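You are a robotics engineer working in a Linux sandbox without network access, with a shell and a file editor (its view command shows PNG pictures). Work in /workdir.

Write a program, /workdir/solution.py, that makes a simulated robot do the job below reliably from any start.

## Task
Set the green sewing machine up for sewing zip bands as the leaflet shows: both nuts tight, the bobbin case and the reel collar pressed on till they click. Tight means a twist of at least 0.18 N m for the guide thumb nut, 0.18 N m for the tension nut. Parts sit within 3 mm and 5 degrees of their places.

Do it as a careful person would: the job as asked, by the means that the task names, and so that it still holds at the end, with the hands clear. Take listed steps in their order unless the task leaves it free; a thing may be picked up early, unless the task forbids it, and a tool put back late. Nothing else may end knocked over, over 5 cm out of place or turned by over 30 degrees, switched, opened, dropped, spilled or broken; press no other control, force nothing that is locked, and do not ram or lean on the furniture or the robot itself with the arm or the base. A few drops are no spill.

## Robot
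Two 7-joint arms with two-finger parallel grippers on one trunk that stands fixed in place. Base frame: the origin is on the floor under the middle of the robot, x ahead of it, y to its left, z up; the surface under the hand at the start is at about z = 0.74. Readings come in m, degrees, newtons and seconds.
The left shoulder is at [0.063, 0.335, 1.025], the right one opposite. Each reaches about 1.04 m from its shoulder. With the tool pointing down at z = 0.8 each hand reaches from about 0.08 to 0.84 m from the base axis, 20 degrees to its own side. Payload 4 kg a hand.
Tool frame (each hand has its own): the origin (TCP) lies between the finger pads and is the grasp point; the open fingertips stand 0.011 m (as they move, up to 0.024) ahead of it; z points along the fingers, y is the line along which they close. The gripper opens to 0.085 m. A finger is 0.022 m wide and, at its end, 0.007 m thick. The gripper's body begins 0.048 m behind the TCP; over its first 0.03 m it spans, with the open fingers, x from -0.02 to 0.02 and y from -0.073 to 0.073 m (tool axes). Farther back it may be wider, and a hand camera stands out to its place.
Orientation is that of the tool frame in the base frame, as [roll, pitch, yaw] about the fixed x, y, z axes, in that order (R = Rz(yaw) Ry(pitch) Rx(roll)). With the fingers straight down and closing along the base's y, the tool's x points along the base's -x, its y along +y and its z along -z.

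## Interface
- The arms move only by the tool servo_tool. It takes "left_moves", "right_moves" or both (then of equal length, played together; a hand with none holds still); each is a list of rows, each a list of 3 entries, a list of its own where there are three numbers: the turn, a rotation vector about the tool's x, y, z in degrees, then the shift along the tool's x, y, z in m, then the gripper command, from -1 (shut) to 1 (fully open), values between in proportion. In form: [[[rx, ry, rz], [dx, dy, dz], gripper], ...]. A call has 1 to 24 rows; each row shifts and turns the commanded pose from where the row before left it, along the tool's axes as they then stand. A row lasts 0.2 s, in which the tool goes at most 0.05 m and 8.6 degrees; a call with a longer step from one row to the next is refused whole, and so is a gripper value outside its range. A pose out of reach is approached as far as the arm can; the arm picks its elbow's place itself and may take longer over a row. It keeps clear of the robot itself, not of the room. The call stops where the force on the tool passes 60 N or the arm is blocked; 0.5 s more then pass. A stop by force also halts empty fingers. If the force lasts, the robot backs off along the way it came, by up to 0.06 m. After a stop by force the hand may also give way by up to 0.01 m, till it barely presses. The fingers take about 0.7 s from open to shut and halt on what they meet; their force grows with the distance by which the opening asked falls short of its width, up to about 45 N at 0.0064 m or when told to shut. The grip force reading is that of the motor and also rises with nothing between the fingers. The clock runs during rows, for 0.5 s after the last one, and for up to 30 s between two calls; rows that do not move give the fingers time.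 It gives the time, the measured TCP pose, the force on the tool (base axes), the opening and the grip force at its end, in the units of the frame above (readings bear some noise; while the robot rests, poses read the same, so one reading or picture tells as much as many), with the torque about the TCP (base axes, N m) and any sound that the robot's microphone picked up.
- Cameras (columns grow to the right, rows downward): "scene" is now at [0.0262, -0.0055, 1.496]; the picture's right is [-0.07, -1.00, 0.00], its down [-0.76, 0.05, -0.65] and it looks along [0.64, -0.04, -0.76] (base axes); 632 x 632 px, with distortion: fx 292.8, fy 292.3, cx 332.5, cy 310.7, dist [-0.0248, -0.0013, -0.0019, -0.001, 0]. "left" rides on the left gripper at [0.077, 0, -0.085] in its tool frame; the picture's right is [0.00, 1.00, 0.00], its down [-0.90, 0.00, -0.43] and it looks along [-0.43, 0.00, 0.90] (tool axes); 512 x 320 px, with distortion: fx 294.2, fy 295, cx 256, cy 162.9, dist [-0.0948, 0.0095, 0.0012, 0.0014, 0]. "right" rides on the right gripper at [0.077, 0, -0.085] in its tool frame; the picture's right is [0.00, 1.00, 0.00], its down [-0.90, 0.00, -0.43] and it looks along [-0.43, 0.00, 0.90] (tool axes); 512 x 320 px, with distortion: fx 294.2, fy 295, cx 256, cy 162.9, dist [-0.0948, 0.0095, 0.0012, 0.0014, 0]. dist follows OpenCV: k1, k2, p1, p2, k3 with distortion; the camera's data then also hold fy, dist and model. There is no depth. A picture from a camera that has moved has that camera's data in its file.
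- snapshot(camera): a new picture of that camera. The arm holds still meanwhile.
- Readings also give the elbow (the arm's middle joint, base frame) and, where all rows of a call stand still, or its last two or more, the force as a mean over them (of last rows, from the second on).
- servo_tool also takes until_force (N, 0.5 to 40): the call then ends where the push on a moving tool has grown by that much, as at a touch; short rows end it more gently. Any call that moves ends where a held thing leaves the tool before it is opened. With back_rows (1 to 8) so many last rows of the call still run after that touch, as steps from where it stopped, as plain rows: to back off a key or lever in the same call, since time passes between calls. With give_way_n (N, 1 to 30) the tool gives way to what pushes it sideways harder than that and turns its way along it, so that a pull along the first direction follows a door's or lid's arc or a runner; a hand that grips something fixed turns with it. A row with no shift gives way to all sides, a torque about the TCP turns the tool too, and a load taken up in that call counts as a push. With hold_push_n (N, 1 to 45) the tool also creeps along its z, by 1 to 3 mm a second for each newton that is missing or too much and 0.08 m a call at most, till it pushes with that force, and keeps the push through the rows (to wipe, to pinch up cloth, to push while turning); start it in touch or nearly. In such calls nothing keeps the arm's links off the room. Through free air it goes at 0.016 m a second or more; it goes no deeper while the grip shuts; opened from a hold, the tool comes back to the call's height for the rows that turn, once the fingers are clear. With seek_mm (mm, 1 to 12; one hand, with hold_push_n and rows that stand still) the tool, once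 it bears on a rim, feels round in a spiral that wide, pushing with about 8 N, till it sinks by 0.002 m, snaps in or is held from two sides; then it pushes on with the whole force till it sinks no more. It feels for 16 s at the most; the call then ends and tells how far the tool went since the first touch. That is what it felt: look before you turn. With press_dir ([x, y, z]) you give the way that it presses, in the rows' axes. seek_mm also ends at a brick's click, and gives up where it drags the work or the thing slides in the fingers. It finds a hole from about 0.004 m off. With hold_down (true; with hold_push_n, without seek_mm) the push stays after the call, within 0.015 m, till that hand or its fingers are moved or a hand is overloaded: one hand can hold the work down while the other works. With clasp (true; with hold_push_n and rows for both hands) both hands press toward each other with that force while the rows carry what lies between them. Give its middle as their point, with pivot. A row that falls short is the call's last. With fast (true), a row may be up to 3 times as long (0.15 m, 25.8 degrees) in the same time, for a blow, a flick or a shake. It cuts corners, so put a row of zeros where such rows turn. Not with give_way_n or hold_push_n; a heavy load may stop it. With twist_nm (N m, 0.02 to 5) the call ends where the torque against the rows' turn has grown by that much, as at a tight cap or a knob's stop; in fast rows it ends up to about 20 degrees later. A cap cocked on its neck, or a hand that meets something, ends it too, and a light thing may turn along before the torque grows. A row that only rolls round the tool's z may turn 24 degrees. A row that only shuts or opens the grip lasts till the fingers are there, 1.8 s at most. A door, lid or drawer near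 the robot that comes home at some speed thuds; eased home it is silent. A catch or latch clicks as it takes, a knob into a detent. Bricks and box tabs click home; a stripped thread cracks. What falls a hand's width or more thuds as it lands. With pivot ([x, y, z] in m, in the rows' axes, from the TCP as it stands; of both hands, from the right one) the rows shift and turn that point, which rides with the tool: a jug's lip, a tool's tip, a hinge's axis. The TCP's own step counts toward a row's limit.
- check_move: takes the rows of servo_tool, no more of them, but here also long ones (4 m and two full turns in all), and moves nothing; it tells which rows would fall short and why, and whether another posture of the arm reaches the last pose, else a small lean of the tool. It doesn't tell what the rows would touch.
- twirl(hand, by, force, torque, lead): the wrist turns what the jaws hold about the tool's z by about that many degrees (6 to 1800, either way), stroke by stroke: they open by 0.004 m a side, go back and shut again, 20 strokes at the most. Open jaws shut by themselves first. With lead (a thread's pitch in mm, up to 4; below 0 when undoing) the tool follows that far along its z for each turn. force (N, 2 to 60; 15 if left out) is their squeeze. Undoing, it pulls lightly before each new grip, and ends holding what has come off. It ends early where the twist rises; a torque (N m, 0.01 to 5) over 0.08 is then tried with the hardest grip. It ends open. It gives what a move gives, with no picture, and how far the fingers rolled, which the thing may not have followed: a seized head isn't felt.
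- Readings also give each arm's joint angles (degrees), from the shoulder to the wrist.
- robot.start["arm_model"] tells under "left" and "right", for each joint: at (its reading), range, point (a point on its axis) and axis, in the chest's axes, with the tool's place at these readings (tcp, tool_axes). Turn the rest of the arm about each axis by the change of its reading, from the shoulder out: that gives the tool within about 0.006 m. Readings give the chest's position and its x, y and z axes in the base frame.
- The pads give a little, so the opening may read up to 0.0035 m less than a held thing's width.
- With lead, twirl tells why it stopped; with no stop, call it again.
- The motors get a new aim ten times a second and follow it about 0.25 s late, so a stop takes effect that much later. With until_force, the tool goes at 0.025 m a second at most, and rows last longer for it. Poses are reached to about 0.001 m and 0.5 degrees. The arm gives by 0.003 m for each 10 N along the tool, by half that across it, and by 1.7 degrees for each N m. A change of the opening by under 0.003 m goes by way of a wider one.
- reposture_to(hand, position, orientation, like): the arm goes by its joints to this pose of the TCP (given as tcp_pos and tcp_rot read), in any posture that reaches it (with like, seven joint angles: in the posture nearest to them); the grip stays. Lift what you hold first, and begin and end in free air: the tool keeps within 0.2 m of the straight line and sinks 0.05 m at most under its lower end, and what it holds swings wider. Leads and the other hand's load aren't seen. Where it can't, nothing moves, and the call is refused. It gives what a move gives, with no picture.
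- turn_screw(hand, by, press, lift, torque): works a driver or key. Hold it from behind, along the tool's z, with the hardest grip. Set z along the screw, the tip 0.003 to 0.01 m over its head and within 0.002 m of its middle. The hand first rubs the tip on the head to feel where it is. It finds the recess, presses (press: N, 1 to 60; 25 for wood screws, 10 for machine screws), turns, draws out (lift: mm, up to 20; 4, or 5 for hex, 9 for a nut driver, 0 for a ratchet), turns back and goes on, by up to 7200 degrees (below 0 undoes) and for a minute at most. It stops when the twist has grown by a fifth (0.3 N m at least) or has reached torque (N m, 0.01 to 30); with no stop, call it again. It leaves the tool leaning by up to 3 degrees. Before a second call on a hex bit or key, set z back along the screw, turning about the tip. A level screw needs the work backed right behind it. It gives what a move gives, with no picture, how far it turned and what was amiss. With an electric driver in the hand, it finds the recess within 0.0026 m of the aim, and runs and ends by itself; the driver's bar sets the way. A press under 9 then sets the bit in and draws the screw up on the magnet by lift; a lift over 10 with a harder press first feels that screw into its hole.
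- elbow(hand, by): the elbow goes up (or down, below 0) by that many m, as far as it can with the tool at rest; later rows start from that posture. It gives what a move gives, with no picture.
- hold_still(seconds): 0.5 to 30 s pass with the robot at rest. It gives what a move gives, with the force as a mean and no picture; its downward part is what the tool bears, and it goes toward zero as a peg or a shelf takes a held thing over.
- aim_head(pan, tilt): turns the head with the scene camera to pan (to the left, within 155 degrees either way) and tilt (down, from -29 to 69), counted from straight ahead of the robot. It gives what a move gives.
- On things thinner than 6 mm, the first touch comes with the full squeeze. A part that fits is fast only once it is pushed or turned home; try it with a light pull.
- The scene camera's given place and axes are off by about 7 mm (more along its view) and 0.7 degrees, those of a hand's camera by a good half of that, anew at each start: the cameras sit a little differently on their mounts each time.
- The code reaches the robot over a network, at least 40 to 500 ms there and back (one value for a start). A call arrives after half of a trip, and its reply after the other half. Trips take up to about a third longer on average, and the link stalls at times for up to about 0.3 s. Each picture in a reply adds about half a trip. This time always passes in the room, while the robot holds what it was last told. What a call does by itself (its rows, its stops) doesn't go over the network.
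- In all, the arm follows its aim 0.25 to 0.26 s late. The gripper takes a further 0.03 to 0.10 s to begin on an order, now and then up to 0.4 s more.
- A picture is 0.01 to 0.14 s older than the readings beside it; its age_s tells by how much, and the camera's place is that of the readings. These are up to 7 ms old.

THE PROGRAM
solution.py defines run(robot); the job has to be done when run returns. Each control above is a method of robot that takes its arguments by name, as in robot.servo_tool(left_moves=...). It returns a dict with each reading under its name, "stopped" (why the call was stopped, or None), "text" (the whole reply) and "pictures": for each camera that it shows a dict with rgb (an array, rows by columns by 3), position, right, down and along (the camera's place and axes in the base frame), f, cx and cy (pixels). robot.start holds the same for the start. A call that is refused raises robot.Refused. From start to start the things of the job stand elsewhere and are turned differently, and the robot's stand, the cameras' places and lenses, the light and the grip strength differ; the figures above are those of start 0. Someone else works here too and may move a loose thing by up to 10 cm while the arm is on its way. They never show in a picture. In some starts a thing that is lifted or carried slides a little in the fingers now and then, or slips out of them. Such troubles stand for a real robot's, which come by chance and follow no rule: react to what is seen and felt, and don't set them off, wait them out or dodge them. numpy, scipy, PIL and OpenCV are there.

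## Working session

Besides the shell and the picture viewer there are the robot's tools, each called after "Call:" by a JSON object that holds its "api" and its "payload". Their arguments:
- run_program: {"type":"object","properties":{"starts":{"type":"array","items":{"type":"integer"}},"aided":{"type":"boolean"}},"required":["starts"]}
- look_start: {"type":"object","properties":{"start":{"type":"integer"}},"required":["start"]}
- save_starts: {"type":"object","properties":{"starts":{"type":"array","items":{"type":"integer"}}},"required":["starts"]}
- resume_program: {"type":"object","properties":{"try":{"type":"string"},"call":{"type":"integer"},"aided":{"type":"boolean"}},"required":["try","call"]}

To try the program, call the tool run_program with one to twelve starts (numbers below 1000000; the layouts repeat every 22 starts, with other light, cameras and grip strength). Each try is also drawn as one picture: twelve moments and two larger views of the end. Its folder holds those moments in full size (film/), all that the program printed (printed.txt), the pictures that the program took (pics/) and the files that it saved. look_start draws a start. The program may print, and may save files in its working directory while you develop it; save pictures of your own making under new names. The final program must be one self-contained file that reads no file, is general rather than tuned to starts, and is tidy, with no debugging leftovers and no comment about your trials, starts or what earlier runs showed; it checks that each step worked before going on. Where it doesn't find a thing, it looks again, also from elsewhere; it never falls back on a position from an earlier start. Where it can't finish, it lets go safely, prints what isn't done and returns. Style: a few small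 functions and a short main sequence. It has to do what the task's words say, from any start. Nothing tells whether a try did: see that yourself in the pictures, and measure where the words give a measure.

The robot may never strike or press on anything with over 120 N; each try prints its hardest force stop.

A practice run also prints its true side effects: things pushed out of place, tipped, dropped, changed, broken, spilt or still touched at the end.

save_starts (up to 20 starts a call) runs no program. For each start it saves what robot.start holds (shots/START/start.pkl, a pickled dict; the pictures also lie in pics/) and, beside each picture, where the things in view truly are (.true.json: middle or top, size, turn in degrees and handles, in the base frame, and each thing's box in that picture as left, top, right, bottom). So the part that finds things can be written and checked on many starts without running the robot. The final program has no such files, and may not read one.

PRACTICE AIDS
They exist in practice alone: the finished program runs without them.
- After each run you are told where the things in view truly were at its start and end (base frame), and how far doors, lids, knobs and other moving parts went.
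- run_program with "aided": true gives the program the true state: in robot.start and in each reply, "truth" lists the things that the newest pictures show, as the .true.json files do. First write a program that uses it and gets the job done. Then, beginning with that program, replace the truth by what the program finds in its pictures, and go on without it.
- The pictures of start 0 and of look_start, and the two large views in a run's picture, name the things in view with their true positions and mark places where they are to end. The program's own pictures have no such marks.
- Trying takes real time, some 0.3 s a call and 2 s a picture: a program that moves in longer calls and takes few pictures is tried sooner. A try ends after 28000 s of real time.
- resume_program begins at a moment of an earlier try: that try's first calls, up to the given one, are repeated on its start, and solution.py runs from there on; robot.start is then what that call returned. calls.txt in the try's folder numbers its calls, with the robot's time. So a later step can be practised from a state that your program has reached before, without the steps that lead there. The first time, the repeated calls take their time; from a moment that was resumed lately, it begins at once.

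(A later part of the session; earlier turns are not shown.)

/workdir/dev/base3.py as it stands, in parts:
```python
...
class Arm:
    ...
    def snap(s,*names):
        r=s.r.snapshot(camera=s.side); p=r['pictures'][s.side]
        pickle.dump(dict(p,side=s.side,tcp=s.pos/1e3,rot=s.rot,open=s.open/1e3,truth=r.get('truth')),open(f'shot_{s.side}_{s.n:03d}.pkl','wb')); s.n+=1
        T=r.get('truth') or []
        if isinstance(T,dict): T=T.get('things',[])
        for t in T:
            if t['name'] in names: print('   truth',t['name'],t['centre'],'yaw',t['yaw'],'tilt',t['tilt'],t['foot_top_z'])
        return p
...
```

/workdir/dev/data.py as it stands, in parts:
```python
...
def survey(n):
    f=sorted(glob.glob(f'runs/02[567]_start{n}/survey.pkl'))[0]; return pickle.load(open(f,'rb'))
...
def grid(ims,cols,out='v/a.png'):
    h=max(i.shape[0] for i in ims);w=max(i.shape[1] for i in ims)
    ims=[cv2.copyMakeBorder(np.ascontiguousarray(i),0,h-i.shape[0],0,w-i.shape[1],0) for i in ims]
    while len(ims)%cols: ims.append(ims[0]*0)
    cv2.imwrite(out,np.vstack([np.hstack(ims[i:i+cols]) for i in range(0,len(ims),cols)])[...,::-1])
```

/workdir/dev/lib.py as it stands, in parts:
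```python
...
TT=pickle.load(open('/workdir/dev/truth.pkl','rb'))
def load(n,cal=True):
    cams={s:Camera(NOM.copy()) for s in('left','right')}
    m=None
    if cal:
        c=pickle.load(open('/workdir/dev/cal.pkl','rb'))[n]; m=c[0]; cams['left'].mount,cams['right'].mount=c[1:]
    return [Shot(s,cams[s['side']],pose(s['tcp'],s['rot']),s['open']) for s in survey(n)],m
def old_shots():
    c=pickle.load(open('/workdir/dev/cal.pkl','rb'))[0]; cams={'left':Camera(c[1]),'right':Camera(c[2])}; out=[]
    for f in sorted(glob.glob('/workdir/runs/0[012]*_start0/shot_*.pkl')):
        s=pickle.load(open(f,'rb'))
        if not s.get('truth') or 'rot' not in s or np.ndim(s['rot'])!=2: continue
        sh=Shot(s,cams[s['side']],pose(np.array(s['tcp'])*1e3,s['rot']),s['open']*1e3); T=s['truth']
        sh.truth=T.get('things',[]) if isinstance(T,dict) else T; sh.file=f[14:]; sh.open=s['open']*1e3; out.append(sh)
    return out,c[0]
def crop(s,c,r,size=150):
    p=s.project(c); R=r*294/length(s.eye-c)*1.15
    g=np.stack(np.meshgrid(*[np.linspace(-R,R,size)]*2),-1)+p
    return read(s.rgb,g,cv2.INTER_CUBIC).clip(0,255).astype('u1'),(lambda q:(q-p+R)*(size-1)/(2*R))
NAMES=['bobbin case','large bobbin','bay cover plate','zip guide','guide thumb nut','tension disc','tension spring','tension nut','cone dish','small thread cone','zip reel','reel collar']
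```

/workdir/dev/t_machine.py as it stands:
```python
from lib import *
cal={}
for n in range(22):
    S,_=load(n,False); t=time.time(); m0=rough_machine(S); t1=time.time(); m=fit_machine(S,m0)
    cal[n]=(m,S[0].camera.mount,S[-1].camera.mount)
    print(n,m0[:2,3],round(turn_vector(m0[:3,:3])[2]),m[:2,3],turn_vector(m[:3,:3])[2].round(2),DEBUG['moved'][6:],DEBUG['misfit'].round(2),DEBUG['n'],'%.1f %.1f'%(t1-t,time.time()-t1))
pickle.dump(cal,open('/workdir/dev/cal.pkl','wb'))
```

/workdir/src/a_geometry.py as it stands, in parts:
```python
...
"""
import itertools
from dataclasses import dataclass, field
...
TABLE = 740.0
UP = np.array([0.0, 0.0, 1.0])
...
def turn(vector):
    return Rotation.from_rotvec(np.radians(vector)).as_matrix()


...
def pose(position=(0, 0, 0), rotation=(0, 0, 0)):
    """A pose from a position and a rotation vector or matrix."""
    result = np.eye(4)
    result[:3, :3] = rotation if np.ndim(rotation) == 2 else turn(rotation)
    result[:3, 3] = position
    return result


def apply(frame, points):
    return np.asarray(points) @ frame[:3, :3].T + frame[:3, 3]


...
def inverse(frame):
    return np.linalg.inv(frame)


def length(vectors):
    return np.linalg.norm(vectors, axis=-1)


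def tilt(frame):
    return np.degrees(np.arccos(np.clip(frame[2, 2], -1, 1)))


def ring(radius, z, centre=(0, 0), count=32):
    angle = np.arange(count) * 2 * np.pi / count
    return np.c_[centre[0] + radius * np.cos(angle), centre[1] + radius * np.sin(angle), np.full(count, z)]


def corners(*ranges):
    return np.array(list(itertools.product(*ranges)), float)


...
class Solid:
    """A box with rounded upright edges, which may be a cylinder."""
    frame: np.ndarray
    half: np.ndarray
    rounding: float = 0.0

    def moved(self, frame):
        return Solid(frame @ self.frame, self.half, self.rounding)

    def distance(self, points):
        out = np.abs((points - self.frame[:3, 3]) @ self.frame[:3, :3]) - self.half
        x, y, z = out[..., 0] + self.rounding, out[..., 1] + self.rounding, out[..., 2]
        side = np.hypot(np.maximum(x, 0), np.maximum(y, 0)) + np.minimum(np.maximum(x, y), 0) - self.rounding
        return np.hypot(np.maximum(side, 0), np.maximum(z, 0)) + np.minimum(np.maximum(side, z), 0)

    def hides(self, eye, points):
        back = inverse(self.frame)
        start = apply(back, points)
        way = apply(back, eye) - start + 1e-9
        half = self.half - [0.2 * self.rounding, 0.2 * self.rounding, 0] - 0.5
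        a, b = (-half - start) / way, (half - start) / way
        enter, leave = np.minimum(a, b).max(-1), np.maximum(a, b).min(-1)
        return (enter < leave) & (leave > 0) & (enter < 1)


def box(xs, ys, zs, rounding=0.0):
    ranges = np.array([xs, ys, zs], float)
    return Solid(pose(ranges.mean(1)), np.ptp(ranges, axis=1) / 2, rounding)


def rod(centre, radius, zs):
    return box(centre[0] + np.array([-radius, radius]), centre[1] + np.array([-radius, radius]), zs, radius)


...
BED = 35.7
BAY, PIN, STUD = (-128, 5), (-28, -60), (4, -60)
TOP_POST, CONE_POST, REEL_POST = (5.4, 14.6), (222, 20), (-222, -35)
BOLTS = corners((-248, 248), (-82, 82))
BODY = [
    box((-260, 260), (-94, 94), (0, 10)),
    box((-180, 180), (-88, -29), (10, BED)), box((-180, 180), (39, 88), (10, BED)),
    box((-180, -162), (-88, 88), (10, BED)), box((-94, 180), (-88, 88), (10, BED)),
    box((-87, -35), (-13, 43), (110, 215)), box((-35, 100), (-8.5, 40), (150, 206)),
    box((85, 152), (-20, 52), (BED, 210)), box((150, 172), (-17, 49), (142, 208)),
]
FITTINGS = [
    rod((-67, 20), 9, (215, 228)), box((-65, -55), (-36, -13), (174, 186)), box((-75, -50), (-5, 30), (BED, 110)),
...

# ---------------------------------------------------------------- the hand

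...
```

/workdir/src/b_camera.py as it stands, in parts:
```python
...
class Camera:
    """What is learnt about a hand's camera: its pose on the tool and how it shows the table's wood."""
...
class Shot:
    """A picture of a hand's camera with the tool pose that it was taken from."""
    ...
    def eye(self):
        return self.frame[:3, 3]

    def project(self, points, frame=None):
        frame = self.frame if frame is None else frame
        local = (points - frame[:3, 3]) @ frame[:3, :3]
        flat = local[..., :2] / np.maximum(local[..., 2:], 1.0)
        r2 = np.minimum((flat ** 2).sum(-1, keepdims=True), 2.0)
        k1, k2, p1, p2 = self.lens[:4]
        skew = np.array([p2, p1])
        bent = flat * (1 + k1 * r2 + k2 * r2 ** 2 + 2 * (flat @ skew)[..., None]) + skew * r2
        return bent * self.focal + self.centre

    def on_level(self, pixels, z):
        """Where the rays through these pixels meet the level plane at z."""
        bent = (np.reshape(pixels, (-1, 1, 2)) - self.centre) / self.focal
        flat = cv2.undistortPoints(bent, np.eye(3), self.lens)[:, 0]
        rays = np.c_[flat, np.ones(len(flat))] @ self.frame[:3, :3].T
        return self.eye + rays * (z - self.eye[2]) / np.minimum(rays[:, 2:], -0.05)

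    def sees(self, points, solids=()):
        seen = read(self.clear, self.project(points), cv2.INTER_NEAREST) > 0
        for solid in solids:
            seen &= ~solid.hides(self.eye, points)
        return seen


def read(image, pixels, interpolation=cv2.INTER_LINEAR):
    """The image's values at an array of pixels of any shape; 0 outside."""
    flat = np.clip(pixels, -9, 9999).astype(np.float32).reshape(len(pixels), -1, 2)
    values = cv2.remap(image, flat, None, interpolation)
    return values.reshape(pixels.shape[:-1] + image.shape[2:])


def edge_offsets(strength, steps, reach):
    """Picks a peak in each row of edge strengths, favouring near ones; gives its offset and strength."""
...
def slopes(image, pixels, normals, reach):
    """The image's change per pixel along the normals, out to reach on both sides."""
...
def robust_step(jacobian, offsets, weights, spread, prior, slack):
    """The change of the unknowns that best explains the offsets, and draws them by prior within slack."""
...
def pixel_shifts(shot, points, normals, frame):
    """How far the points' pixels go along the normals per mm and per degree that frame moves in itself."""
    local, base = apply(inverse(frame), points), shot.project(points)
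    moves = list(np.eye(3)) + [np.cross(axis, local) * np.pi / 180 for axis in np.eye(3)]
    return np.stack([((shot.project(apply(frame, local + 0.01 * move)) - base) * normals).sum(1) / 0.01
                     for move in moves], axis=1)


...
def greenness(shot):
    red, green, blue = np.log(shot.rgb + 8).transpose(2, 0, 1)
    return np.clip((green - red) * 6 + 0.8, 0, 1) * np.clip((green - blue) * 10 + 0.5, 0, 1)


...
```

View /workdir/v/a.png

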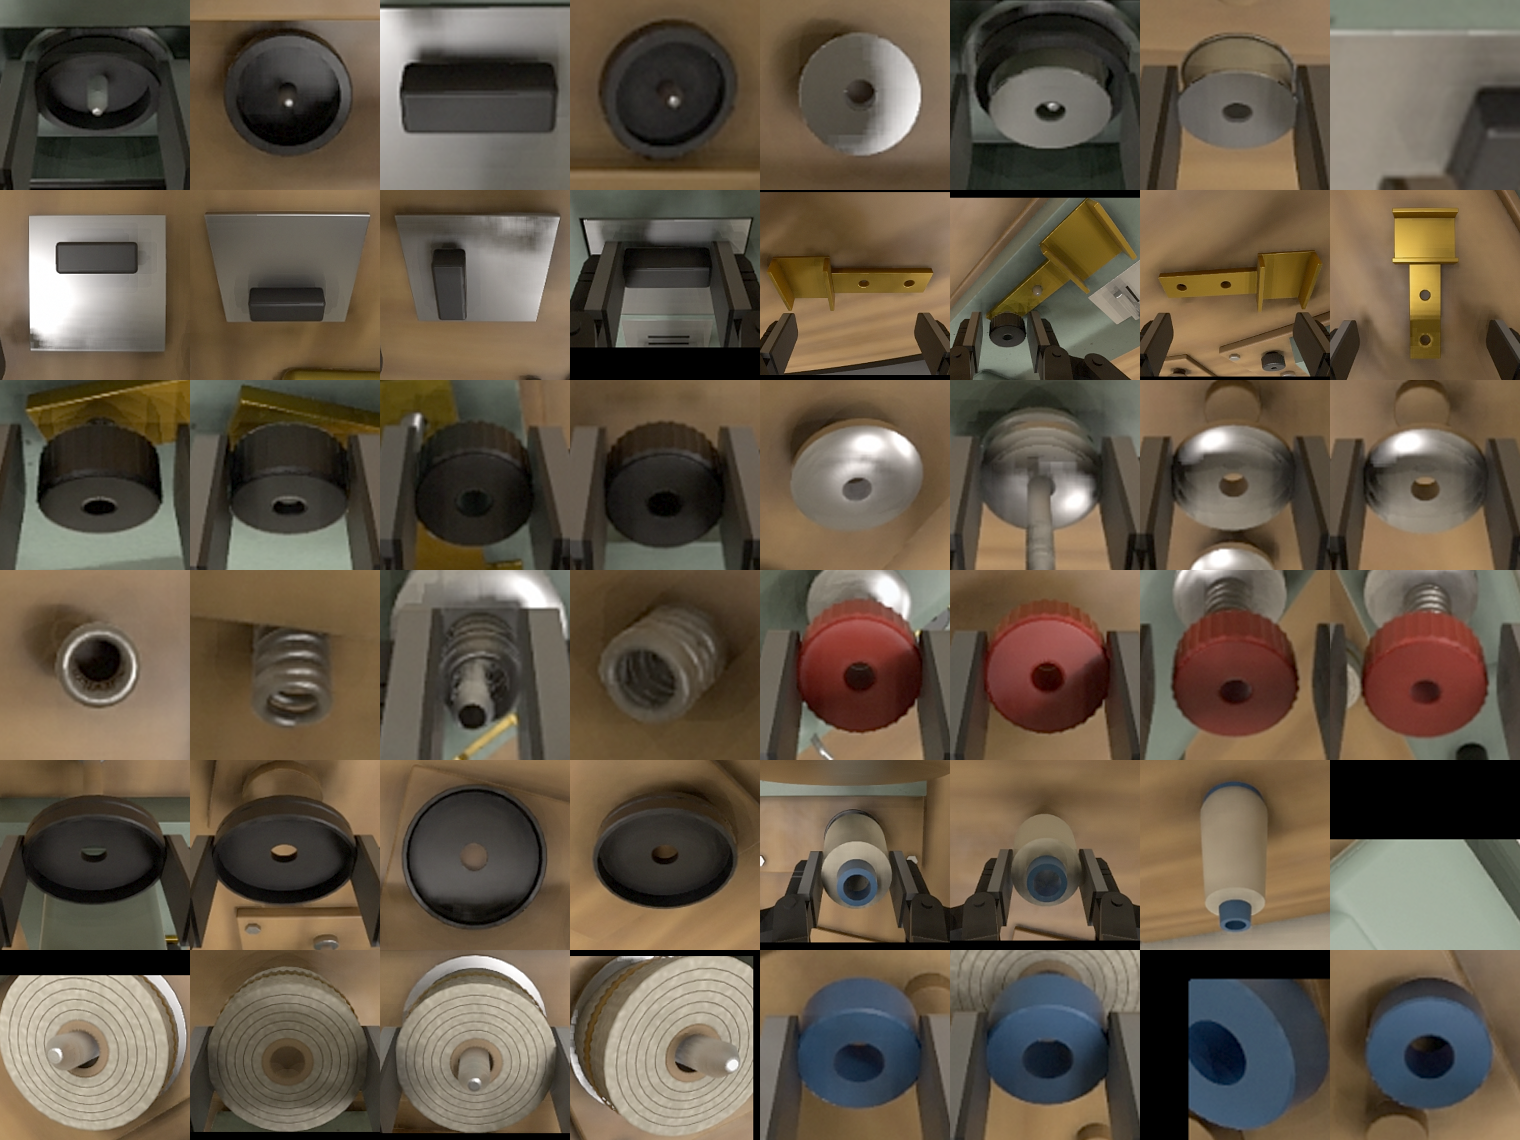

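```bash
cd /workdir && python - <<'E'
import re
s=open('src/a_geometry.py').read()
s=s.replace('''    """A box with rounded upright edges, which may be a cylinder."""
    frame: np.ndarray
    half: np.ndarray
    rounding: float = 0.0

    def moved(self, frame):
        return Solid(frame @ self.frame, self.half, self.rounding)

    def distance(self, points):
        out = np.abs((points - self.frame[:3, 3]) @ self.frame[:3, :3]) - self.half
        x, y, z = out[..., 0] + self.rounding, out[..., 1] + self.rounding, out[..., 2]
        side = np.hypot(np.maximum(x, 0), np.maximum(y, 0)) + np.minimum(np.maximum(x, y), 0) - self.rounding
        return''','''    """A box or, with a radius, a cylinder, which may narrow upward by taper per mm."""
    frame: np.ndarray
    half: np.ndarray
    radius: float = 0.0
    taper: float = 0.0

    def moved(self, frame):
        return Solid(frame @ self.frame, self.half, self.radius, self.taper)

    def distance(self, points):
        local = (points - self.frame[:3, 3]) @ self.frame[:3, :3]
        x, y, z = np.moveaxis(np.abs(local) - self.half, -1, 0)
        if self.radius:
            side = np.hypot(local[..., 0], local[..., 1]) - self.radius + self.taper * local[..., 2]
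        else:
            side = np.hypot(np.maximum(x, 0), np.maximum(y, 0)) + np.minimum(np.maximum(x, y), 0)
        return''')
s=s.replace("half = self.half - [0.2 * self.rounding, 0.2 * self.rounding, 0] - 0.5","half = self.half - 0.5")
s=s.replace('''def box(xs, ys, zs, rounding=0.0):
    ranges = np.array([xs, ys, zs], float)
    return Solid(pose(ranges.mean(1)), np.ptp(ranges, axis=1) / 2, rounding)


def rod(centre, radius, zs):
    return box(centre[0] + np.array([-radius, radius]), centre[1] + np.array([-radius, radius]), zs, radius)
''','''def box(xs, ys, zs):
    ranges = np.array([xs, ys, zs], float)
    return Solid(pose(ranges.mean(1)), np.ptp(ranges, axis=1) / 2)


def rod(radius, zs, centre=(0, 0), taper=0.0):
    return Solid(pose([*centre, np.mean(zs)]), np.array([radius, radius, np.ptp(zs) / 2]), radius, taper)
''')
i=s.index('FITTINGS = ['); j=s.index('# ---------------------------------------------------------------- the hand')
s=s[:i]+'''CONTROLS = [rod(9, (215, 228), (-67, 20)), box((-65, -55), (-36, -13), (174, 186)),
            box((-75, -50), (-5, 30), (BED, 110)), box((108, 136), (-31, -20), (101, 129))]
POSTS = [rod(3, (BED, 47), PIN), rod(3, (BED, 56), STUD), rod(3, (211, 254), TOP_POST),
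         rod(5, (16, 88), CONE_POST), rod(5, (14, 60), REEL_POST)] + [rod(6, (10, 14), bolt) for bolt in BOLTS]
SEATS = [rod(11, (206, 211), TOP_POST), rod(10, (10, 16), CONE_POST), rod(32, (10, 14), REEL_POST),
         rod(20.4, (10, 18.5), BAY)]


'''+s[j:]
open('src/a_geometry.py','w').write(s)
s=open('src/b_camera.py').read()
s=s.replace('''    def on_level(self, pixels, z):
        """Where the rays through these pixels meet the level plane at z."""''','''    def on_level(self, pixels, z):
        """Where the rays through these pixels come down to the height z."""''')
s=s.replace("return self.eye + rays * (z - self.eye[2]) / np.minimum(rays[:, 2:], -0.05)","return self.eye + rays * ((z - self.eye[2]) / np.minimum(rays[:, 2], -0.05))[:, None]")
s=s.replace('''    def project(self, points, frame=None):
        frame = self.frame if frame is None else frame
''','''    def project(self, points):
        frame = self.frame
''')
s=s.replace('''    def sees(self, points''','''    @functools.cached_property
    def colours(self):
        """Maps from 0 to 1 of how much each pixel shows each material."""
        redness, blueness, light = log_colour(cv2.GaussianBlur(self.rgb, (0, 0), 0.7))
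        redness, blueness = redness - self.camera.wood[0], blueness - self.camera.wood[1]
        tint = -redness - 0.38 * blueness - 0.1
        wood = (abs(redness) < 0.08) & (abs(blueness) < 0.2) & (self.clear > 0)
        green = (tint > 0.1) & (abs(blueness - 0.31) < 0.08) & (self.clear > 0)
        light = light - np.median(np.r_[light[wood], light[green] - 0.15, np.median(light)])
        grey = ramp(redness, -0.08, -0.16) * ramp(tint, 0.11, 0.06) * ramp(blueness, 0.62, 0.52)
        maps = dict(grey=grey, black=grey * ramp(light, 0.1, -0.4), metal=grey * ramp(light, -0.6, -0.25),
                    cream=grey * ramp(light, -0.4, -0.1) * ramp(blueness, 0.42, 0.34),
                    red=ramp(redness, 0.15, 0.3) * ramp(blueness, -0.05, 0.08),
                    blue=ramp(blueness, 0.48, 0.6) * ramp(redness, -0.3, -0.4),
                    brass=ramp(tint, -0.02, 0.06) * ramp(blueness, 0.0, -0.15),
                    dark=ramp(light - cv2.GaussianBlur(light, (0, 0), 4), -0.1, -0.5),
                    paper=grey * ramp(light, 0.15, 0.35))
        return {name: (values * self.clear).astype(np.float32) for name, values in maps.items()}

    def sees(self, points''')
s=s.replace('''def read(image''','''def ramp(values, zero, one):
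    return np.clip((values - zero) / (one - zero), 0, 1)


def log_colour(rgb):
    red, green, blue = np.moveaxis(np.log(rgb + 4), -1, 0)
    return red - green, blue - green, green


def learn_wood(shots):
    """Sets the colour of the table's wood for the camera of these shots; other colours count from it."""
    redness, blueness, _ = log_colour(np.vstack([shot.rgb[shot.clear > 0][::7] for shot in shots]))
    brown = (redness > 0.15) & (redness < 0.7) & (blueness < -0.2)
    shots[0].camera.wood = np.median(redness[brown]), np.median(blueness[brown])


def read(image''')
s=s.replace('''    red, green, blue = np.log(shot.rgb + 8).transpose(2, 0, 1)
    return np.clip((green - red) * 6 + 0.8, 0, 1) * np.clip((green - blue) * 10 + 0.5, 0, 1)''','''    redness, blueness, _ = log_colour(shot.rgb)
    return ramp(redness - shot.camera.wood[0], -0.12, -0.34) * ramp(blueness - shot.camera.wood[1], 0.52, 0.42)''')
open('src/b_camera.py','w').write(s)
s=open('src/a_geometry.py').read().replace('import itertools','import functools\nimport itertools'); open('src/a_geometry.py','w').write(s)
s=open('dev/lib.py').read()
s=s.replace("    return [Shot(s,cams[s['side']],pose(s['tcp'],s['rot']),s['open']) for s in survey(n)],m","    S=[Shot(s,cams[s['side']],pose(s['tcp'],s['rot']),s['open']) for s in survey(n)]; learn_wood(S[:6]); learn_wood(S[6:])\n    return S,m")
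s=s.replace("cams={'left':Camera(c[1]),'right':Camera(c[2])}; out=[]","S0,_=load(0); cams={'left':S0[0].camera,'right':S0[-1].camera}; out=[]")
open('dev/lib.py','w').write(s)
E
cat > src/c_parts.py <<'E'


# ---------------------------------------------------------------- the parts
# A part's frame lies in the middle of its underside.

@dataclass(eq=False)
class Part:
    name: str
    solids: list
    holes: list                 # rims that show besides the solids' edges: (radius, z, centre)
    looks: list                 # (material, points of it)
    spot: tuple                 # the blob to search for: (material, middle, radius)
    round: bool = True
    reversible: bool = False    # the same upside down
    pose: np.ndarray = None     # where it was last seen
    done: bool = False

    def at(self, frame):
        return [solid.moved(frame) for solid in self.solids]

    @functools.cached_property
    def rims(self):
        """Points and directions along all its sharp edges."""
        loops = [ring(radius, z, centre, 14) for radius, z, centre in self.holes]
        for solid in self.solids:
            x, y, z = solid.half
            if solid.radius:
                shapes = [ring(solid.radius - solid.taper * h, h, count=int(14 + solid.radius)) for h in (-z, z)]
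            else:
                shapes = [np.array([[-x, -y, h], [x, -y, h], [x, y, h], [-x, y, h]]) for h in (-z, z)]
                shapes += [corners([a], [b], (-z, z)) for a, b in corners((-x, x), (-y, y)) if z > 4]
            loops += [apply(solid.frame, shape) for shape in shapes]
        rows = []
        for loop in loops:
            for a, b in zip(loop, np.roll(loop, -1, 0)[:1 if len(loop) == 2 else None]):
                count = round(length(b - a) / 6)
                shares = [0] if len(loop) > 4 else (np.arange(count) + 0.5) / max(count, 1)
                rows += [np.r_[a + (b - a) * share, (b - a) / length(b - a)] for share in shares]
        return np.array(rows)

    def edges(self, eye):
        """Those of its edges and outlines that show from eye, all in its own frame."""
        rows = [self.rims]
        for solid in self.solids:
            if solid.radius and solid.half[2] > 3:
                across = min(solid.radius / max(length(eye[:2]), 1e-6), 1.0)
                for angle in np.arctan2(eye[1], eye[0]) + np.arccos(across) * np.array([-1, 1]):
                    out = np.array([np.cos(angle), np.sin(angle), 0])
                    way = UP - solid.taper * out
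                    heights = np.linspace(-0.7, 0.7, int(2 + solid.half[2] / 4))[:, None] * solid.half[2]
                    line = solid.frame[:3, 3] + solid.radius * out + heights * way
                    rows.append(np.c_[line, np.tile(way, (len(line), 1))])
        rows = np.vstack(rows)
        sight = eye - rows[:, :3]
        probes = rows[:, :3] + np.array([0.8, 2, 4, 7, 11, 17, 26, 40])[:, None, None] * sight / length(sight)[:, None]
        free = np.min([solid.distance(probes).min(0) for solid in self.solids], axis=0) > -0.2
        return rows[free, :3], rows[free, 3:]

    @functools.cached_property
    def extent(self):
        return self.rims[:, :3].min(0), self.rims[:, :3].max(0)


def round_part(name, solids, holes, material, **more):
    radius, height = max(s.radius for s in solids), max(s.frame[2, 3] + s.half[2] for s in solids)
    face = np.vstack([ring(radius * share, height - 2, count=8) for share in (0.55, 0.8)])
    more = {"looks": [(material, face)], "spot": (material, (0, 0, height - 2), radius), **more}
    return Part(name, solids, [(r, z, (0, 0)) for r, z in holes], **more)


def make_parts():
    """The parts in the leaflet's order."""
    disc = dict(name="tension disc", solids=[rod(16, (3, 4))], holes=[(3.6, 7)], material="metal", reversible=True)
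    return [
        round_part("bobbin case", [rod(17, (0, 13))], [(14.5, 13)], "black"),
        round_part("large bobbin", [rod(13, (0, 1)), rod(12, (1, 10)), rod(13, (10, 11))], [(3, 11)], "metal",
                   reversible=True),
        Part("bay cover plate", [box((-33, 33), (-33, 33), (0, 3)), box((-19, -5), (-18, 18), (3, 15))], [],
             [("grey", corners((-28, 8, 28), (-28, 0, 28), [3])), ("black", corners((-15, -9), (-13, 0, 13), [14]))],
             ("grey", (0, 0, 3), 36), round=False),
        Part("zip guide", [box((-52, -49), (-22, 22), (0, 14)), box((-17, -14), (-22, 22), (0, 14)),
                           box((-49, -17), (-22, 22), (0, 3)), box((-14, 52), (-11, 11), (0, 5))],
             [(3.5, 5, (6, 0)), (3.5, 5, (38, 0))],
             [("brass", corners((-47, -33, -19), (-17, 0, 17), [5])), ("brass", corners((-4, 14, 30, 47), (-7, 7), [4]))],
             ("brass", (-33, 0, 5), 23), round=False),
        round_part("guide thumb nut", [rod(8, (0, 4)), rod(13, (4, 16))], [(3.5, 16)], "black"),
        round_part(**disc), round_part(**disc),
        round_part("tension spring", [rod(7, (0, 17.5))], [(4.3, 17)], "grey", reversible=True,
                   looks=[("grey", ring(5.7, 17, count=12)), ("dark", ring(1.5, 16, count=3))]),
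        round_part("tension nut", [rod(8, (0, 4)), rod(14, (4, 15))], [(3.5, 16)], "red"),
        round_part("cone dish", [rod(28.7, (0, 11))], [(26.5, 11)], "black"),
        round_part("small thread cone", [rod(22, (4, 87), taper=0.095), rod(9.5, (87, 102)), rod(24, (0, 4))],
                   [(5.5, 102)], "cream", spot=("cream", (0, 0, 60), 24),
                   looks=[("cream", np.vstack([ring(14, z, count=6) for z in (50, 84)])), ("blue", ring(7.5, 101, count=6))]),
        round_part("zip reel", [rod(28, (0, 30))], [(5.7, 30)], "cream", reversible=True),
        round_part("reel collar", [rod(14, (0, 13))], [(5.3, 13)], "blue", reversible=True),
    ]


# ---------------------------------------------------------------- finding parts

def measure(part, frame, shot, solids, reach):
    """Compares the part's edges at this pose with a shot: their points, normals, offsets and weights."""
    points, ways = part.edges(apply(inverse(frame), shot.eye))
    points, ahead = apply(frame, points), apply(frame, points + ways)
    pixels = shot.project(points)
    along = shot.project(ahead) - pixels
    seen = shot.sees(points, solids) & (length(along) > 0.1)
    if seen.sum() < 0.4 * len(points):
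        return None
    normals = along[seen, ::-1] * [-1, 1] / length(along[seen])[:, None]
    change, steps = slopes(shot.rgb, pixels[seen], normals, reach)
    offsets, strength = edge_offsets(length(change), steps, reach)
    return points[seen], normals, offsets, ramp(strength, 2.5, 12)


def fit_part(part, frame, shots, solids, slack, reaches=(5, 4, 3, 2, 2), axes=None):
    """Moves the pose onto the part's edges in the shots, within slack along and about the given axes
    (the base's if none). Gives the pose and the share of the edges that were found."""
    axes = np.eye(3) if axes is None else axes
    moved, support = np.zeros(6), 0.0
    for reach in reaches:
        handle = pose(apply(frame, np.mean(part.extent, axis=0)), axes)
        found = [(shot, measure(part, frame, shot, solids, reach)) for shot in shots]
        rows = [np.c_[pixel_shifts(shot, *m[:2], handle), m[2], m[3]] for shot, m in found if m]
        if not rows:
            return frame, 0.0
        rows = np.vstack(rows)
        step = robust_step(rows[:, :6], rows[:, 6], rows[:, 7] * 0.5, 0.3 * reach, -moved, np.array(slack, float))
        support = np.mean(rows[:, 7] * np.exp(-((rows[:, 6] - rows[:, :6] @ step) / 0.9) ** 2))
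        moved += step
        frame = handle @ pose(step[:3], step[3:]) @ inverse(handle) @ frame
    return frame, support


def colour_match(part, frames, shots, solids):
    """For a stack of poses, how well the shots show the part's materials there and none of them around it."""
    low, high = part.extent
    if part.round:
        around = ring(high[0] + 3 + 0.3 * high[2], 0.6 * high[2], count=16)
    else:
        around = part.rims[:, :3] + 5 * np.sign(part.rims[:, :3]) * [1, 1, 0]
        around = around[np.min([solid.distance(around) for solid in part.solids], axis=0) > 4.5][::6]
    probes = [(material, points, 1 / len(part.looks)) for material, points in part.looks] + [(part.spot[0], around, -0.7)]
    middles = frames[:, :3, :3] @ part.spot[1] + frames[:, :3, 3]
    total, count = np.zeros(len(frames)), np.full(len(frames), 0.3)
    for shot in shots:
        seen = shot.sees(middles, solids)
        if seen.any():
            for material, points, weight in probes:
                world = points @ frames[seen, :3, :3].transpose(0, 2, 1) + frames[seen, None, :3, 3]
                total[seen] += weight * read(shot.colours[material], shot.project(world)).mean(1)
            count += seen
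    return total / count


def blobs(shot, material, radius, count=5):
    """The pixels of the clearest blobs of a material that have about this radius."""
    size = radius * shot.focal[0] / length(shot.on_level(shot.centre, TABLE + 20)[0] - shot.eye)
    shrink = min(1.0, 5 / size)
    small = cv2.resize(shot.colours[material], None, fx=shrink, fy=shrink, interpolation=cv2.INTER_AREA)
    blob = cv2.GaussianBlur(small, (0, 0), 0.55 * size * shrink) - cv2.GaussianBlur(small, (0, 0), 1.3 * size * shrink)
    rows, columns = np.nonzero((blob == cv2.dilate(blob, np.ones((5, 5)))) & (blob > 0.08))
    best = np.argsort(-blob[rows, columns])[:count]
    return (np.c_[columns, rows][best] + 0.5) / shrink - 0.5


def ground(points, machine):
    """The height of the table, or of the machine's board, bed or seats, under each point."""
    local, height = apply(inverse(machine), points), np.zeros(len(points))
    for solid in BODY[:5] + SEATS[1:]:
        over = solid.distance(np.c_[local[:, :2], np.full(len(local), solid.frame[2, 3])]) < 0
        height[over] = np.maximum(height[over], solid.frame[2, 3] + solid.half[2])
    return TABLE + height


def lies(part):
    """The ways in which the part may rest on the origin's level, as poses."""
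    if not part.round:
        turns = [turn([0, 0, yaw]) for yaw in range(0, 360, 12)]
    else:
        turns = [np.eye(3)] + [turn([180, 0, 0])] * (not part.reversible)
        turns += [turn([0, 0, yaw]) @ turn([90, 0, 0]) for yaw in range(0, 180 if part.reversible else 360, 30)]
    return np.array([pose(-UP * (part.rims[:, :3] @ rotation[2]).min(), rotation) for rotation in turns])


def guesses(part, shots, machine):
    """Poses of the part that would account for the blobs of its material, on the table or raised on a block."""
    material, middle, radius = part.spot
    frames = []
    for shot in shots:
        pixels = blobs(shot, material, radius, 5 if radius > 10 else 12)
        for lie, lift in itertools.product(lies(part) if len(pixels) else (), (0, 8, 16)):
            offset = apply(lie, middle)
            level = ground(shot.on_level(pixels, TABLE + offset[2] + 15), machine)
            for point in shot.on_level(pixels, np.maximum(level, TABLE + lift) + offset[2]):
                frames.append(lie.copy())
                frames[-1][:3, 3] += point - offset
    return np.reshape(frames, (-1, 4, 4))
E
cat > dev/t_find.py <<'E'
from lib import *
def tpose(t,part):
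    return np.array(t['centre'])*1e3
def find(part,S,m,K=4):
    sol=[s.moved(m) for s in BODY]
    F=guesses(part,S,m)
    if not len(F): return []
    mid=F[:,:3,:3]@np.mean(part.extent,0)+F[:,:3,3]
    ok=(abs(mid[:,1])<640)&(mid[:,0]>240)&(mid[:,0]<980)
    for p in POSTS: ok&=length(mid[:,:2]-p.moved(m).frame[:2,3])>7
    F,mid=F[ok],mid[ok]
    sc=colour_match(part,F,S,sol); out=[]
    alive=np.ones(len(F),bool)
    for k in range(K):
        if not alive.any(): break
        i=np.argmax(np.where(alive,sc,-9)); alive&=length(mid-mid[i])>part.spot[2]+8
        V=[s for s in S if s.sees(mid[i][None],sol)[0]]
        f,sup=fit_part(part,F[i],V,sol,[10,10,6,10,10,15])
        out.append((sc[i],colour_match(part,f[None],S,sol)[0],sup,f,len(V)))
    return out
if __name__=='__main__':
  R={}
  for n in map(int,sys.argv[1:]) if sys.argv[1:] else range(22):
    S,m=load(n); t0=time.time(); P=make_parts(); del P[6]
    for part in P:
        T=[t for t in TT[n] if t['name']==part.name]; C=np.array([t['centre'] for t in T])*1e3
        for sc,c,sup,f,nv in find(part,S,m):
            mid=apply(f,np.mean(part.extent,0)); i=length(mid-C).argmin()
            R.setdefault(part.name,[]).append((n,length(mid-C[i])<15,sc,c,sup,mid-C[i],tilt(f),T[i]['tilt'],nv,mid))
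    print(n,'%.1f'%(time.time()-t0),end='; ',flush=True)
  pickle.dump(R,open('/workdir/dev/R.pkl','wb')); print()
  for k,v in R.items():
    t=[r for r in v if r[1]]; f=[r for r in v if not r[1]]; f2=lambda a:np.round(a,2).tolist()
    print(k,len(t),'missing',sorted({r[0] for r in v}-{r[0] for r in t}),'err med',np.median([r[5] for r in t],0),'max',np.abs([r[5] for r in t]).max(0))
    print('   true ',[(r[0],*f2(r[3:5])) for r in sorted(t,key=lambda r:r[3]*r[4])[:4]])
    print('   false',[(r[0],*f2(r[3:5]),r[9].round().tolist()) for r in sorted(f,key=lambda r:-r[3]*r[4])[:3]])
    print('   tilt',[(r[0],round(r[6]),r[7]) for r in t if abs(r[6]-r[7])>5])
E
python dev/t_machine.py | cut -c1-50 | tr '\n' ';'; python dev/t_find.py
```

```text
0 [586. -80.] -90 [586.9 -79.7] -89.98 [ 0.8 -5.6 ;1 [634. -32.] -90 [636.9 -30.1] -90.02 [ 1.   4.8 ;2 [638.  20.] -90 [637.  20.] -89.98 [-0.1 -2.   3;3 [586. -80.] -90 [586.9 -79.8] -89.96 [-0.  -0.4 ;4 [638. -32.] -90 [637.1 -29.8] -89.95 [-1.2  1.4 ;5 [590.  20.] -90 [586.8  20.1] -89.98 [-0.3  2.1 ;6 [590. -32.] -90 [587.  -29.8] -89.98 [ 0.5  0.1 ;7 [586. -80.] -90 [587. -80.] -89.98 [ 1.7 -2.5 -1;8 [590. -80.] -90 [586.8 -79.9] -90.01 [-0.2 -1.8 ;9 [586.  20.] -90 [586.9  20.2] -90.01 [ 1.6 -2.6 ;10 [586. -80.] -90 [586.9 -80.1] -90.01 [ 2.   0.7;11 [638.  20.] -90 [637.1  20.2] -90.0 [-0.5  1.8 ;12 [590.  20.] -90 [587.   20.1] -90.0 [ 0.9 -0.4 ;13 [586. -84.] -90 [586.8 -80. ] -89.97 [ 3.1 -0.9;14 [590.  72.] -90 [587.   70.1] -89.98 [-0.2 -5. ;15 [586.  16.] -90 [586.9  20.3] -89.97 [-4.5 -5.4;16 [590. -80.] -90 [586.9 -79.8] -90.0 [ 0.4 -2.1 ;17 [586. -32.] -90 [586.8 -30.1] -90.01 [-1.5  4.4;18 [ 586. -132.] -90 [ 586.7 -129.8] -89.99 [ 1.5 ;19 [590.  20.] -90 [587.   20.4] -89.98 [ 1.2  0.3;20 [586.  20.] -90 [587.  20.]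 -89.99 [-0.2  2.4  ;21 [590.  20.] -90 [586.9  20. ] -90.02 [-2.2 -1.8;0 18.4; 1 17.0; 2 17.1; 3 17.7; 4 17.2; 5 17.3; 6 16.9; 7 17.4; 8 17.6; 9 18.4; 10 18.9; 11 17.2; 12 16.5; 13 16.6; 14 17.6; 15 17.8; 16 17.7; 17 16.0; 18 16.3; 19 15.9; 20 16.8; 21 15.8; 
bobbin case 22 missing [] err med [ 0.2  0.5 -5.9] max [3.2 2.3 8.1]
   true  [(6, 0.0, 0.74), (12, 0.0, 0.71), (1, 0.64, 0.59), (14, 0.69, 0.55)]
   false [(1, 0.57, 0.6, [761.0, 475.0, 764.0]), (17, 0.62, 0.44, [725.0, 416.0, 752.0]), (12, 0.57, 0.44, [729.0, 452.0, 763.0])]
   tilt [(0, 166, 0), (1, 173, 18), (2, 169, 0), (3, 167, 0), (4, 179, 0), (5, 179, 0), (6, 169, 0), (7, 166, 0), (8, 173, 0), (9, 160, 0), (10, 167, 0), (11, 5, 0), (12, 169, 0), (13, 169, 0), (14, 14, 0), (15, 167, 0), (17, 177, 0), (18, 172, 0), (19, 170, 0), (20, 172, 0), (21, 19, 27)]
large bobbin 22 missing [] err med [0.4 0.  0.6] max [2.3 2.6 9.7]
   true  [(14, 0.76, 0.57), (3, 0.83, 0.63), (10, 0.85, 0.64), (21, 0.81, 0.7)]
   false [(3, 0.75, 0.59, [526.0, -467.0, 771.0]), (18, 0.77, 0.57, [495.0, -438.0, 764.0]), (0, 0.83, 0.53, [515.0, -430.0, 758.0])]
   tilt [(0, 7, 0), (3, 7, 0), (4, 6, 0), (5, 9, 0), (8, 6, 0), (9, 9, 0), (10, 6, 0), (12, 8, 0), (14, 20, 0), (15, 8, 0), (19, 8, 0), (20, 8, 0), (21, 7, 0)]
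bay cover plate 22 missing [] err med [-0.2 -0.   0.4] max [0.6 0.6 6.1]
   true  [(1, 0.5, 0.84), (19, 0.6, 0.74), (5, 0.6, 0.77), (3, 0.67, 0.71)]
   false [(13, 0.58, 0.33, [687.0, -425.0, 756.0]), (10, 0.53, 0.36, [712.0, -472.0, 746.0]), (17, 0.53, 0.29, [530.0, -368.0, 758.0])]
   tilt []
zip guide 22 missing [] err med [ 0.   0.2 -0.5] max [2.  4.  9.6]
   true  [(1, 0.79, 0.59), (8, 0.62, 0.74), (5, 0.74, 0.65), (6, 0.74, 0.66)]
   false [(13, 0.61, 0.32, [567.0, 524.0, 745.0]), (11, 0.5, 0.39, [616.0, 618.0, 754.0]), (10, 0.63, 0.3, [567.0, 524.0, 743.0])]
   tilt [(3, 6, 0), (6, 6, 0), (16, 10, 0), (18, 5, 0)]
guide thumb nut 22 missing [] err med [ 0.  -0.3  0.3] max [1.6 4.  5.2]
   true  [(1, 0.55, 0.48), (9, 0.56, 0.51), (14, 0.54, 0.55), (21, 0.75, 0.42)]
   false [(1, 0.89, 0.5, [587.0, 254.0, 747.0]), (20, 0.77, 0.56, [458.0, 481.0, 749.0]), (5, 0.81, 0.46, [761.0, 372.0, 744.0])]
   tilt [(0, 7, 0), (1, 176, 0), (3, 7, 0), (5, 5, 0), (7, 171, 0), (8, 177, 0), (9, 168, 0), (10, 174, 180), (13, 167, 0), (14, 73, 0), (16, 8, 0), (17, 7, 0), (18, 7, 0), (19, 5, 0), (20, 6, 0), (21, 169, 0)]
tension disc 43 missing [] err med [ 0.1 -0.   2.3] max [ 2.7  4.1 13.9]
   true  [(10, 0.76, 0.65), (17, 0.77, 0.73), (17, 0.82, 0.68), (7, 0.77, 0.75)]
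   false [(16, 0.77, 0.74, [501.0, -514.0, 745.0]), (13, 0.71, 0.5, [520.0, 305.0, 759.0]), (6, 0.7, 0.5, [803.0, -58.0, 758.0])]
   tilt [(10, 6, 0), (13, 7, 0), (17, 6, 0), (17, 5, 0)]
tension spring 19 missing [0, 4, 8, 18] err med [-0.5  1.4  1.2] max [ 8.7 10.1 13.9]
   true  [(11, 0.24, 0.37), (14, 0.35, 0.31), (12, 0.43, 0.28), (20, 0.34, 0.42)]
   false [(18, 0.48, 0.52, [821.0, -435.0, 752.0]), (11, 0.37, 0.49, [645.0, 456.0, 761.0]), (8, 0.43, 0.39, [546.0, -293.0, 764.0])]
   tilt [(1, 88, 0), (2, 101, 0), (3, 91, 0), (9, 84, 0), (10, 91, 0), (11, 109, 0), (12, 97, 0), (13, 91, 0), (14, 94, 0), (15, 10, 0), (16, 88, 0), (17, 12, 0), (20, 97, 0), (20, 96, 0), (21, 94, 0)]
tension nut 24 missing [] err med [-0.  -0.   0.6] max [ 4.6 10.1  8.8]
   true  [(10, 0.47, 0.48), (7, 0.71, 0.41), (20, 0.77, 0.38), (10, 0.62, 0.49)]
   false [(16, 0.62, 0.53, [966.0, 188.0, 754.0]), (19, 0.61, 0.32, [479.0, 211.0, 766.0]), (3, 0.69, 0.29, [440.0, 71.0, 763.0])]
   tilt [(1, 5, 33), (5, 169, 0), (7, 77, 0), (8, 159, 0), (10, 179, 0), (10, 168, 0), (11, 161, 25), (13, 162, 0), (18, 165, 0), (20, 176, 0), (21, 8, 0)]
cone dish 22 missing [] err med [ 0.  -0.  -1.1] max [1.  1.1 3.3]
   true  [(9, 0.63, 0.6), (19, 0.67, 0.59), (18, 0.67, 0.61), (0, 0.64, 0.66)]
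   false [(2, 0.41, 0.56, [444.0, 427.0, 777.0]), (1, 0.5, 0.45, [761.0, 477.0, 778.0]), (18, 0.51, 0.44, [388.0, 272.0, 789.0])]
   tilt [(0, 171, 0), (2, 178, 0), (3, 179, 0), (7, 176, 0), (10, 7, 0), (14, 177, 0), (17, 178, 0), (18, 7, 0), (19, 5, 0)]
small thread cone 16 missing [4, 6, 9, 10, 17, 20] err med [-0.   0.3  1.6] max [8.9 5.9 9.8]
   true  [(18, 0.37, 0.25), (0, 0.28, 0.34), (13, 0.33, 0.36), (14, 0.58, 0.33)]
   false [(6, 0.58, 0.4, [584.0, -525.0, 800.0]), (6, 0.55, 0.23, [590.0, -536.0, 766.0]), (19, 0.38, 0.33, [713.0, 422.0, 793.0])]
   tilt [(0, 10, 0), (1, 7, 0), (13, 7, 0), (15, 7, 0), (18, 177, 0)]
zip reel 21 missing [19] err med [-0.1  0.1 -0.1] max [4.2 4.5 6.1]
   true  [(14, 0.77, 0.72), (2, 0.77, 0.82), (12, 0.8, 0.85), (13, 0.83, 0.85)]
   false [(19, 0.77, 0.54, [714.0, 425.0, 772.0]), (18, 0.72, 0.32, [859.0, -235.0, 766.0]), (13, 0.64, 0.33, [390.0, 15.0, 777.0])]
   tilt [(2, 7, 0), (14, 9, 0)]
reel collar 22 missing [] err med [-0.2 -0.   0.5] max [1.  1.3 4.4]
   true  [(11, 0.94, 0.48), (20, 0.91, 0.77), (8, 0.9, 0.78), (5, 0.77, 0.93)]
   false [(6, 0.67, 0.46, [634.0, -571.0, 745.0]), (6, 0.46, 0.56, [622.0, -564.0, 770.0]), (20, 0.46, 0.55, [715.0, -508.0, 743.0])]
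   tilt [(11, 9, 36)]
```

```bash
cd /workdir && cat > dev/t_dims.py <<'E'
from lib import *
S,m=old_shots(); ims=[]
P={p.name:p for p in make_parts()}
def overlay(s,part,f,r,size=250):
    c=apply(f,np.mean(part.extent,0)); im,to=crop(s,c,r,size); im=(255*(im/255)**.6).astype('u1')
    pts,_=part.edges(apply(inverse(f),s.eye))
    for q in to(s.project(apply(f,pts))): cv2.circle(im,tuple(q.round().astype(int).tolist()),1,(0,255,0),-1)
    return im
if __name__=='__main__':
  for k in sys.argv[1:]:
    k=NAMES[int(k)]; V=[]
    for s in S:
        for t in s.truth:
            if t['name']==k and t['tilt']<3:
                c=np.array(t['centre'])*1e3
                if s.sees(c[None],[b.moved(m) for b in BODY[5:]])[0] and length(s.eye-c)<330: V.append((length(s.eye-c),s,c,t))
    V.sort(key=lambda v:v[0]); K=[]
    for v in V:
        if all(length(v[1].eye-u[1].eye)>40 for u in K): K.append(v)
    row=[]
    for d,s,c,t in K[:6]:
        f=pose([c[0],c[1],t['foot_top_z'][0]*1e3],[0,0,t['yaw']]); f,sup=fit_part(P[k],f,[s],[],[.5,.5,.3,.01,.01,.5],(2,2))
        row.append(overlay(s,P[k],f,max(t['size'])*500+4)); cv2.putText(row[-1],'%.2f'%sup,(2,14),0,.5,(255,255,0))
    ims+=row+[np.zeros((250,250,3),'u1')]*(6-len(row))
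  grid(ims,6)
E
python dev/t_dims.py 0 1 4 5 6 7
```

```text
(no output)
```

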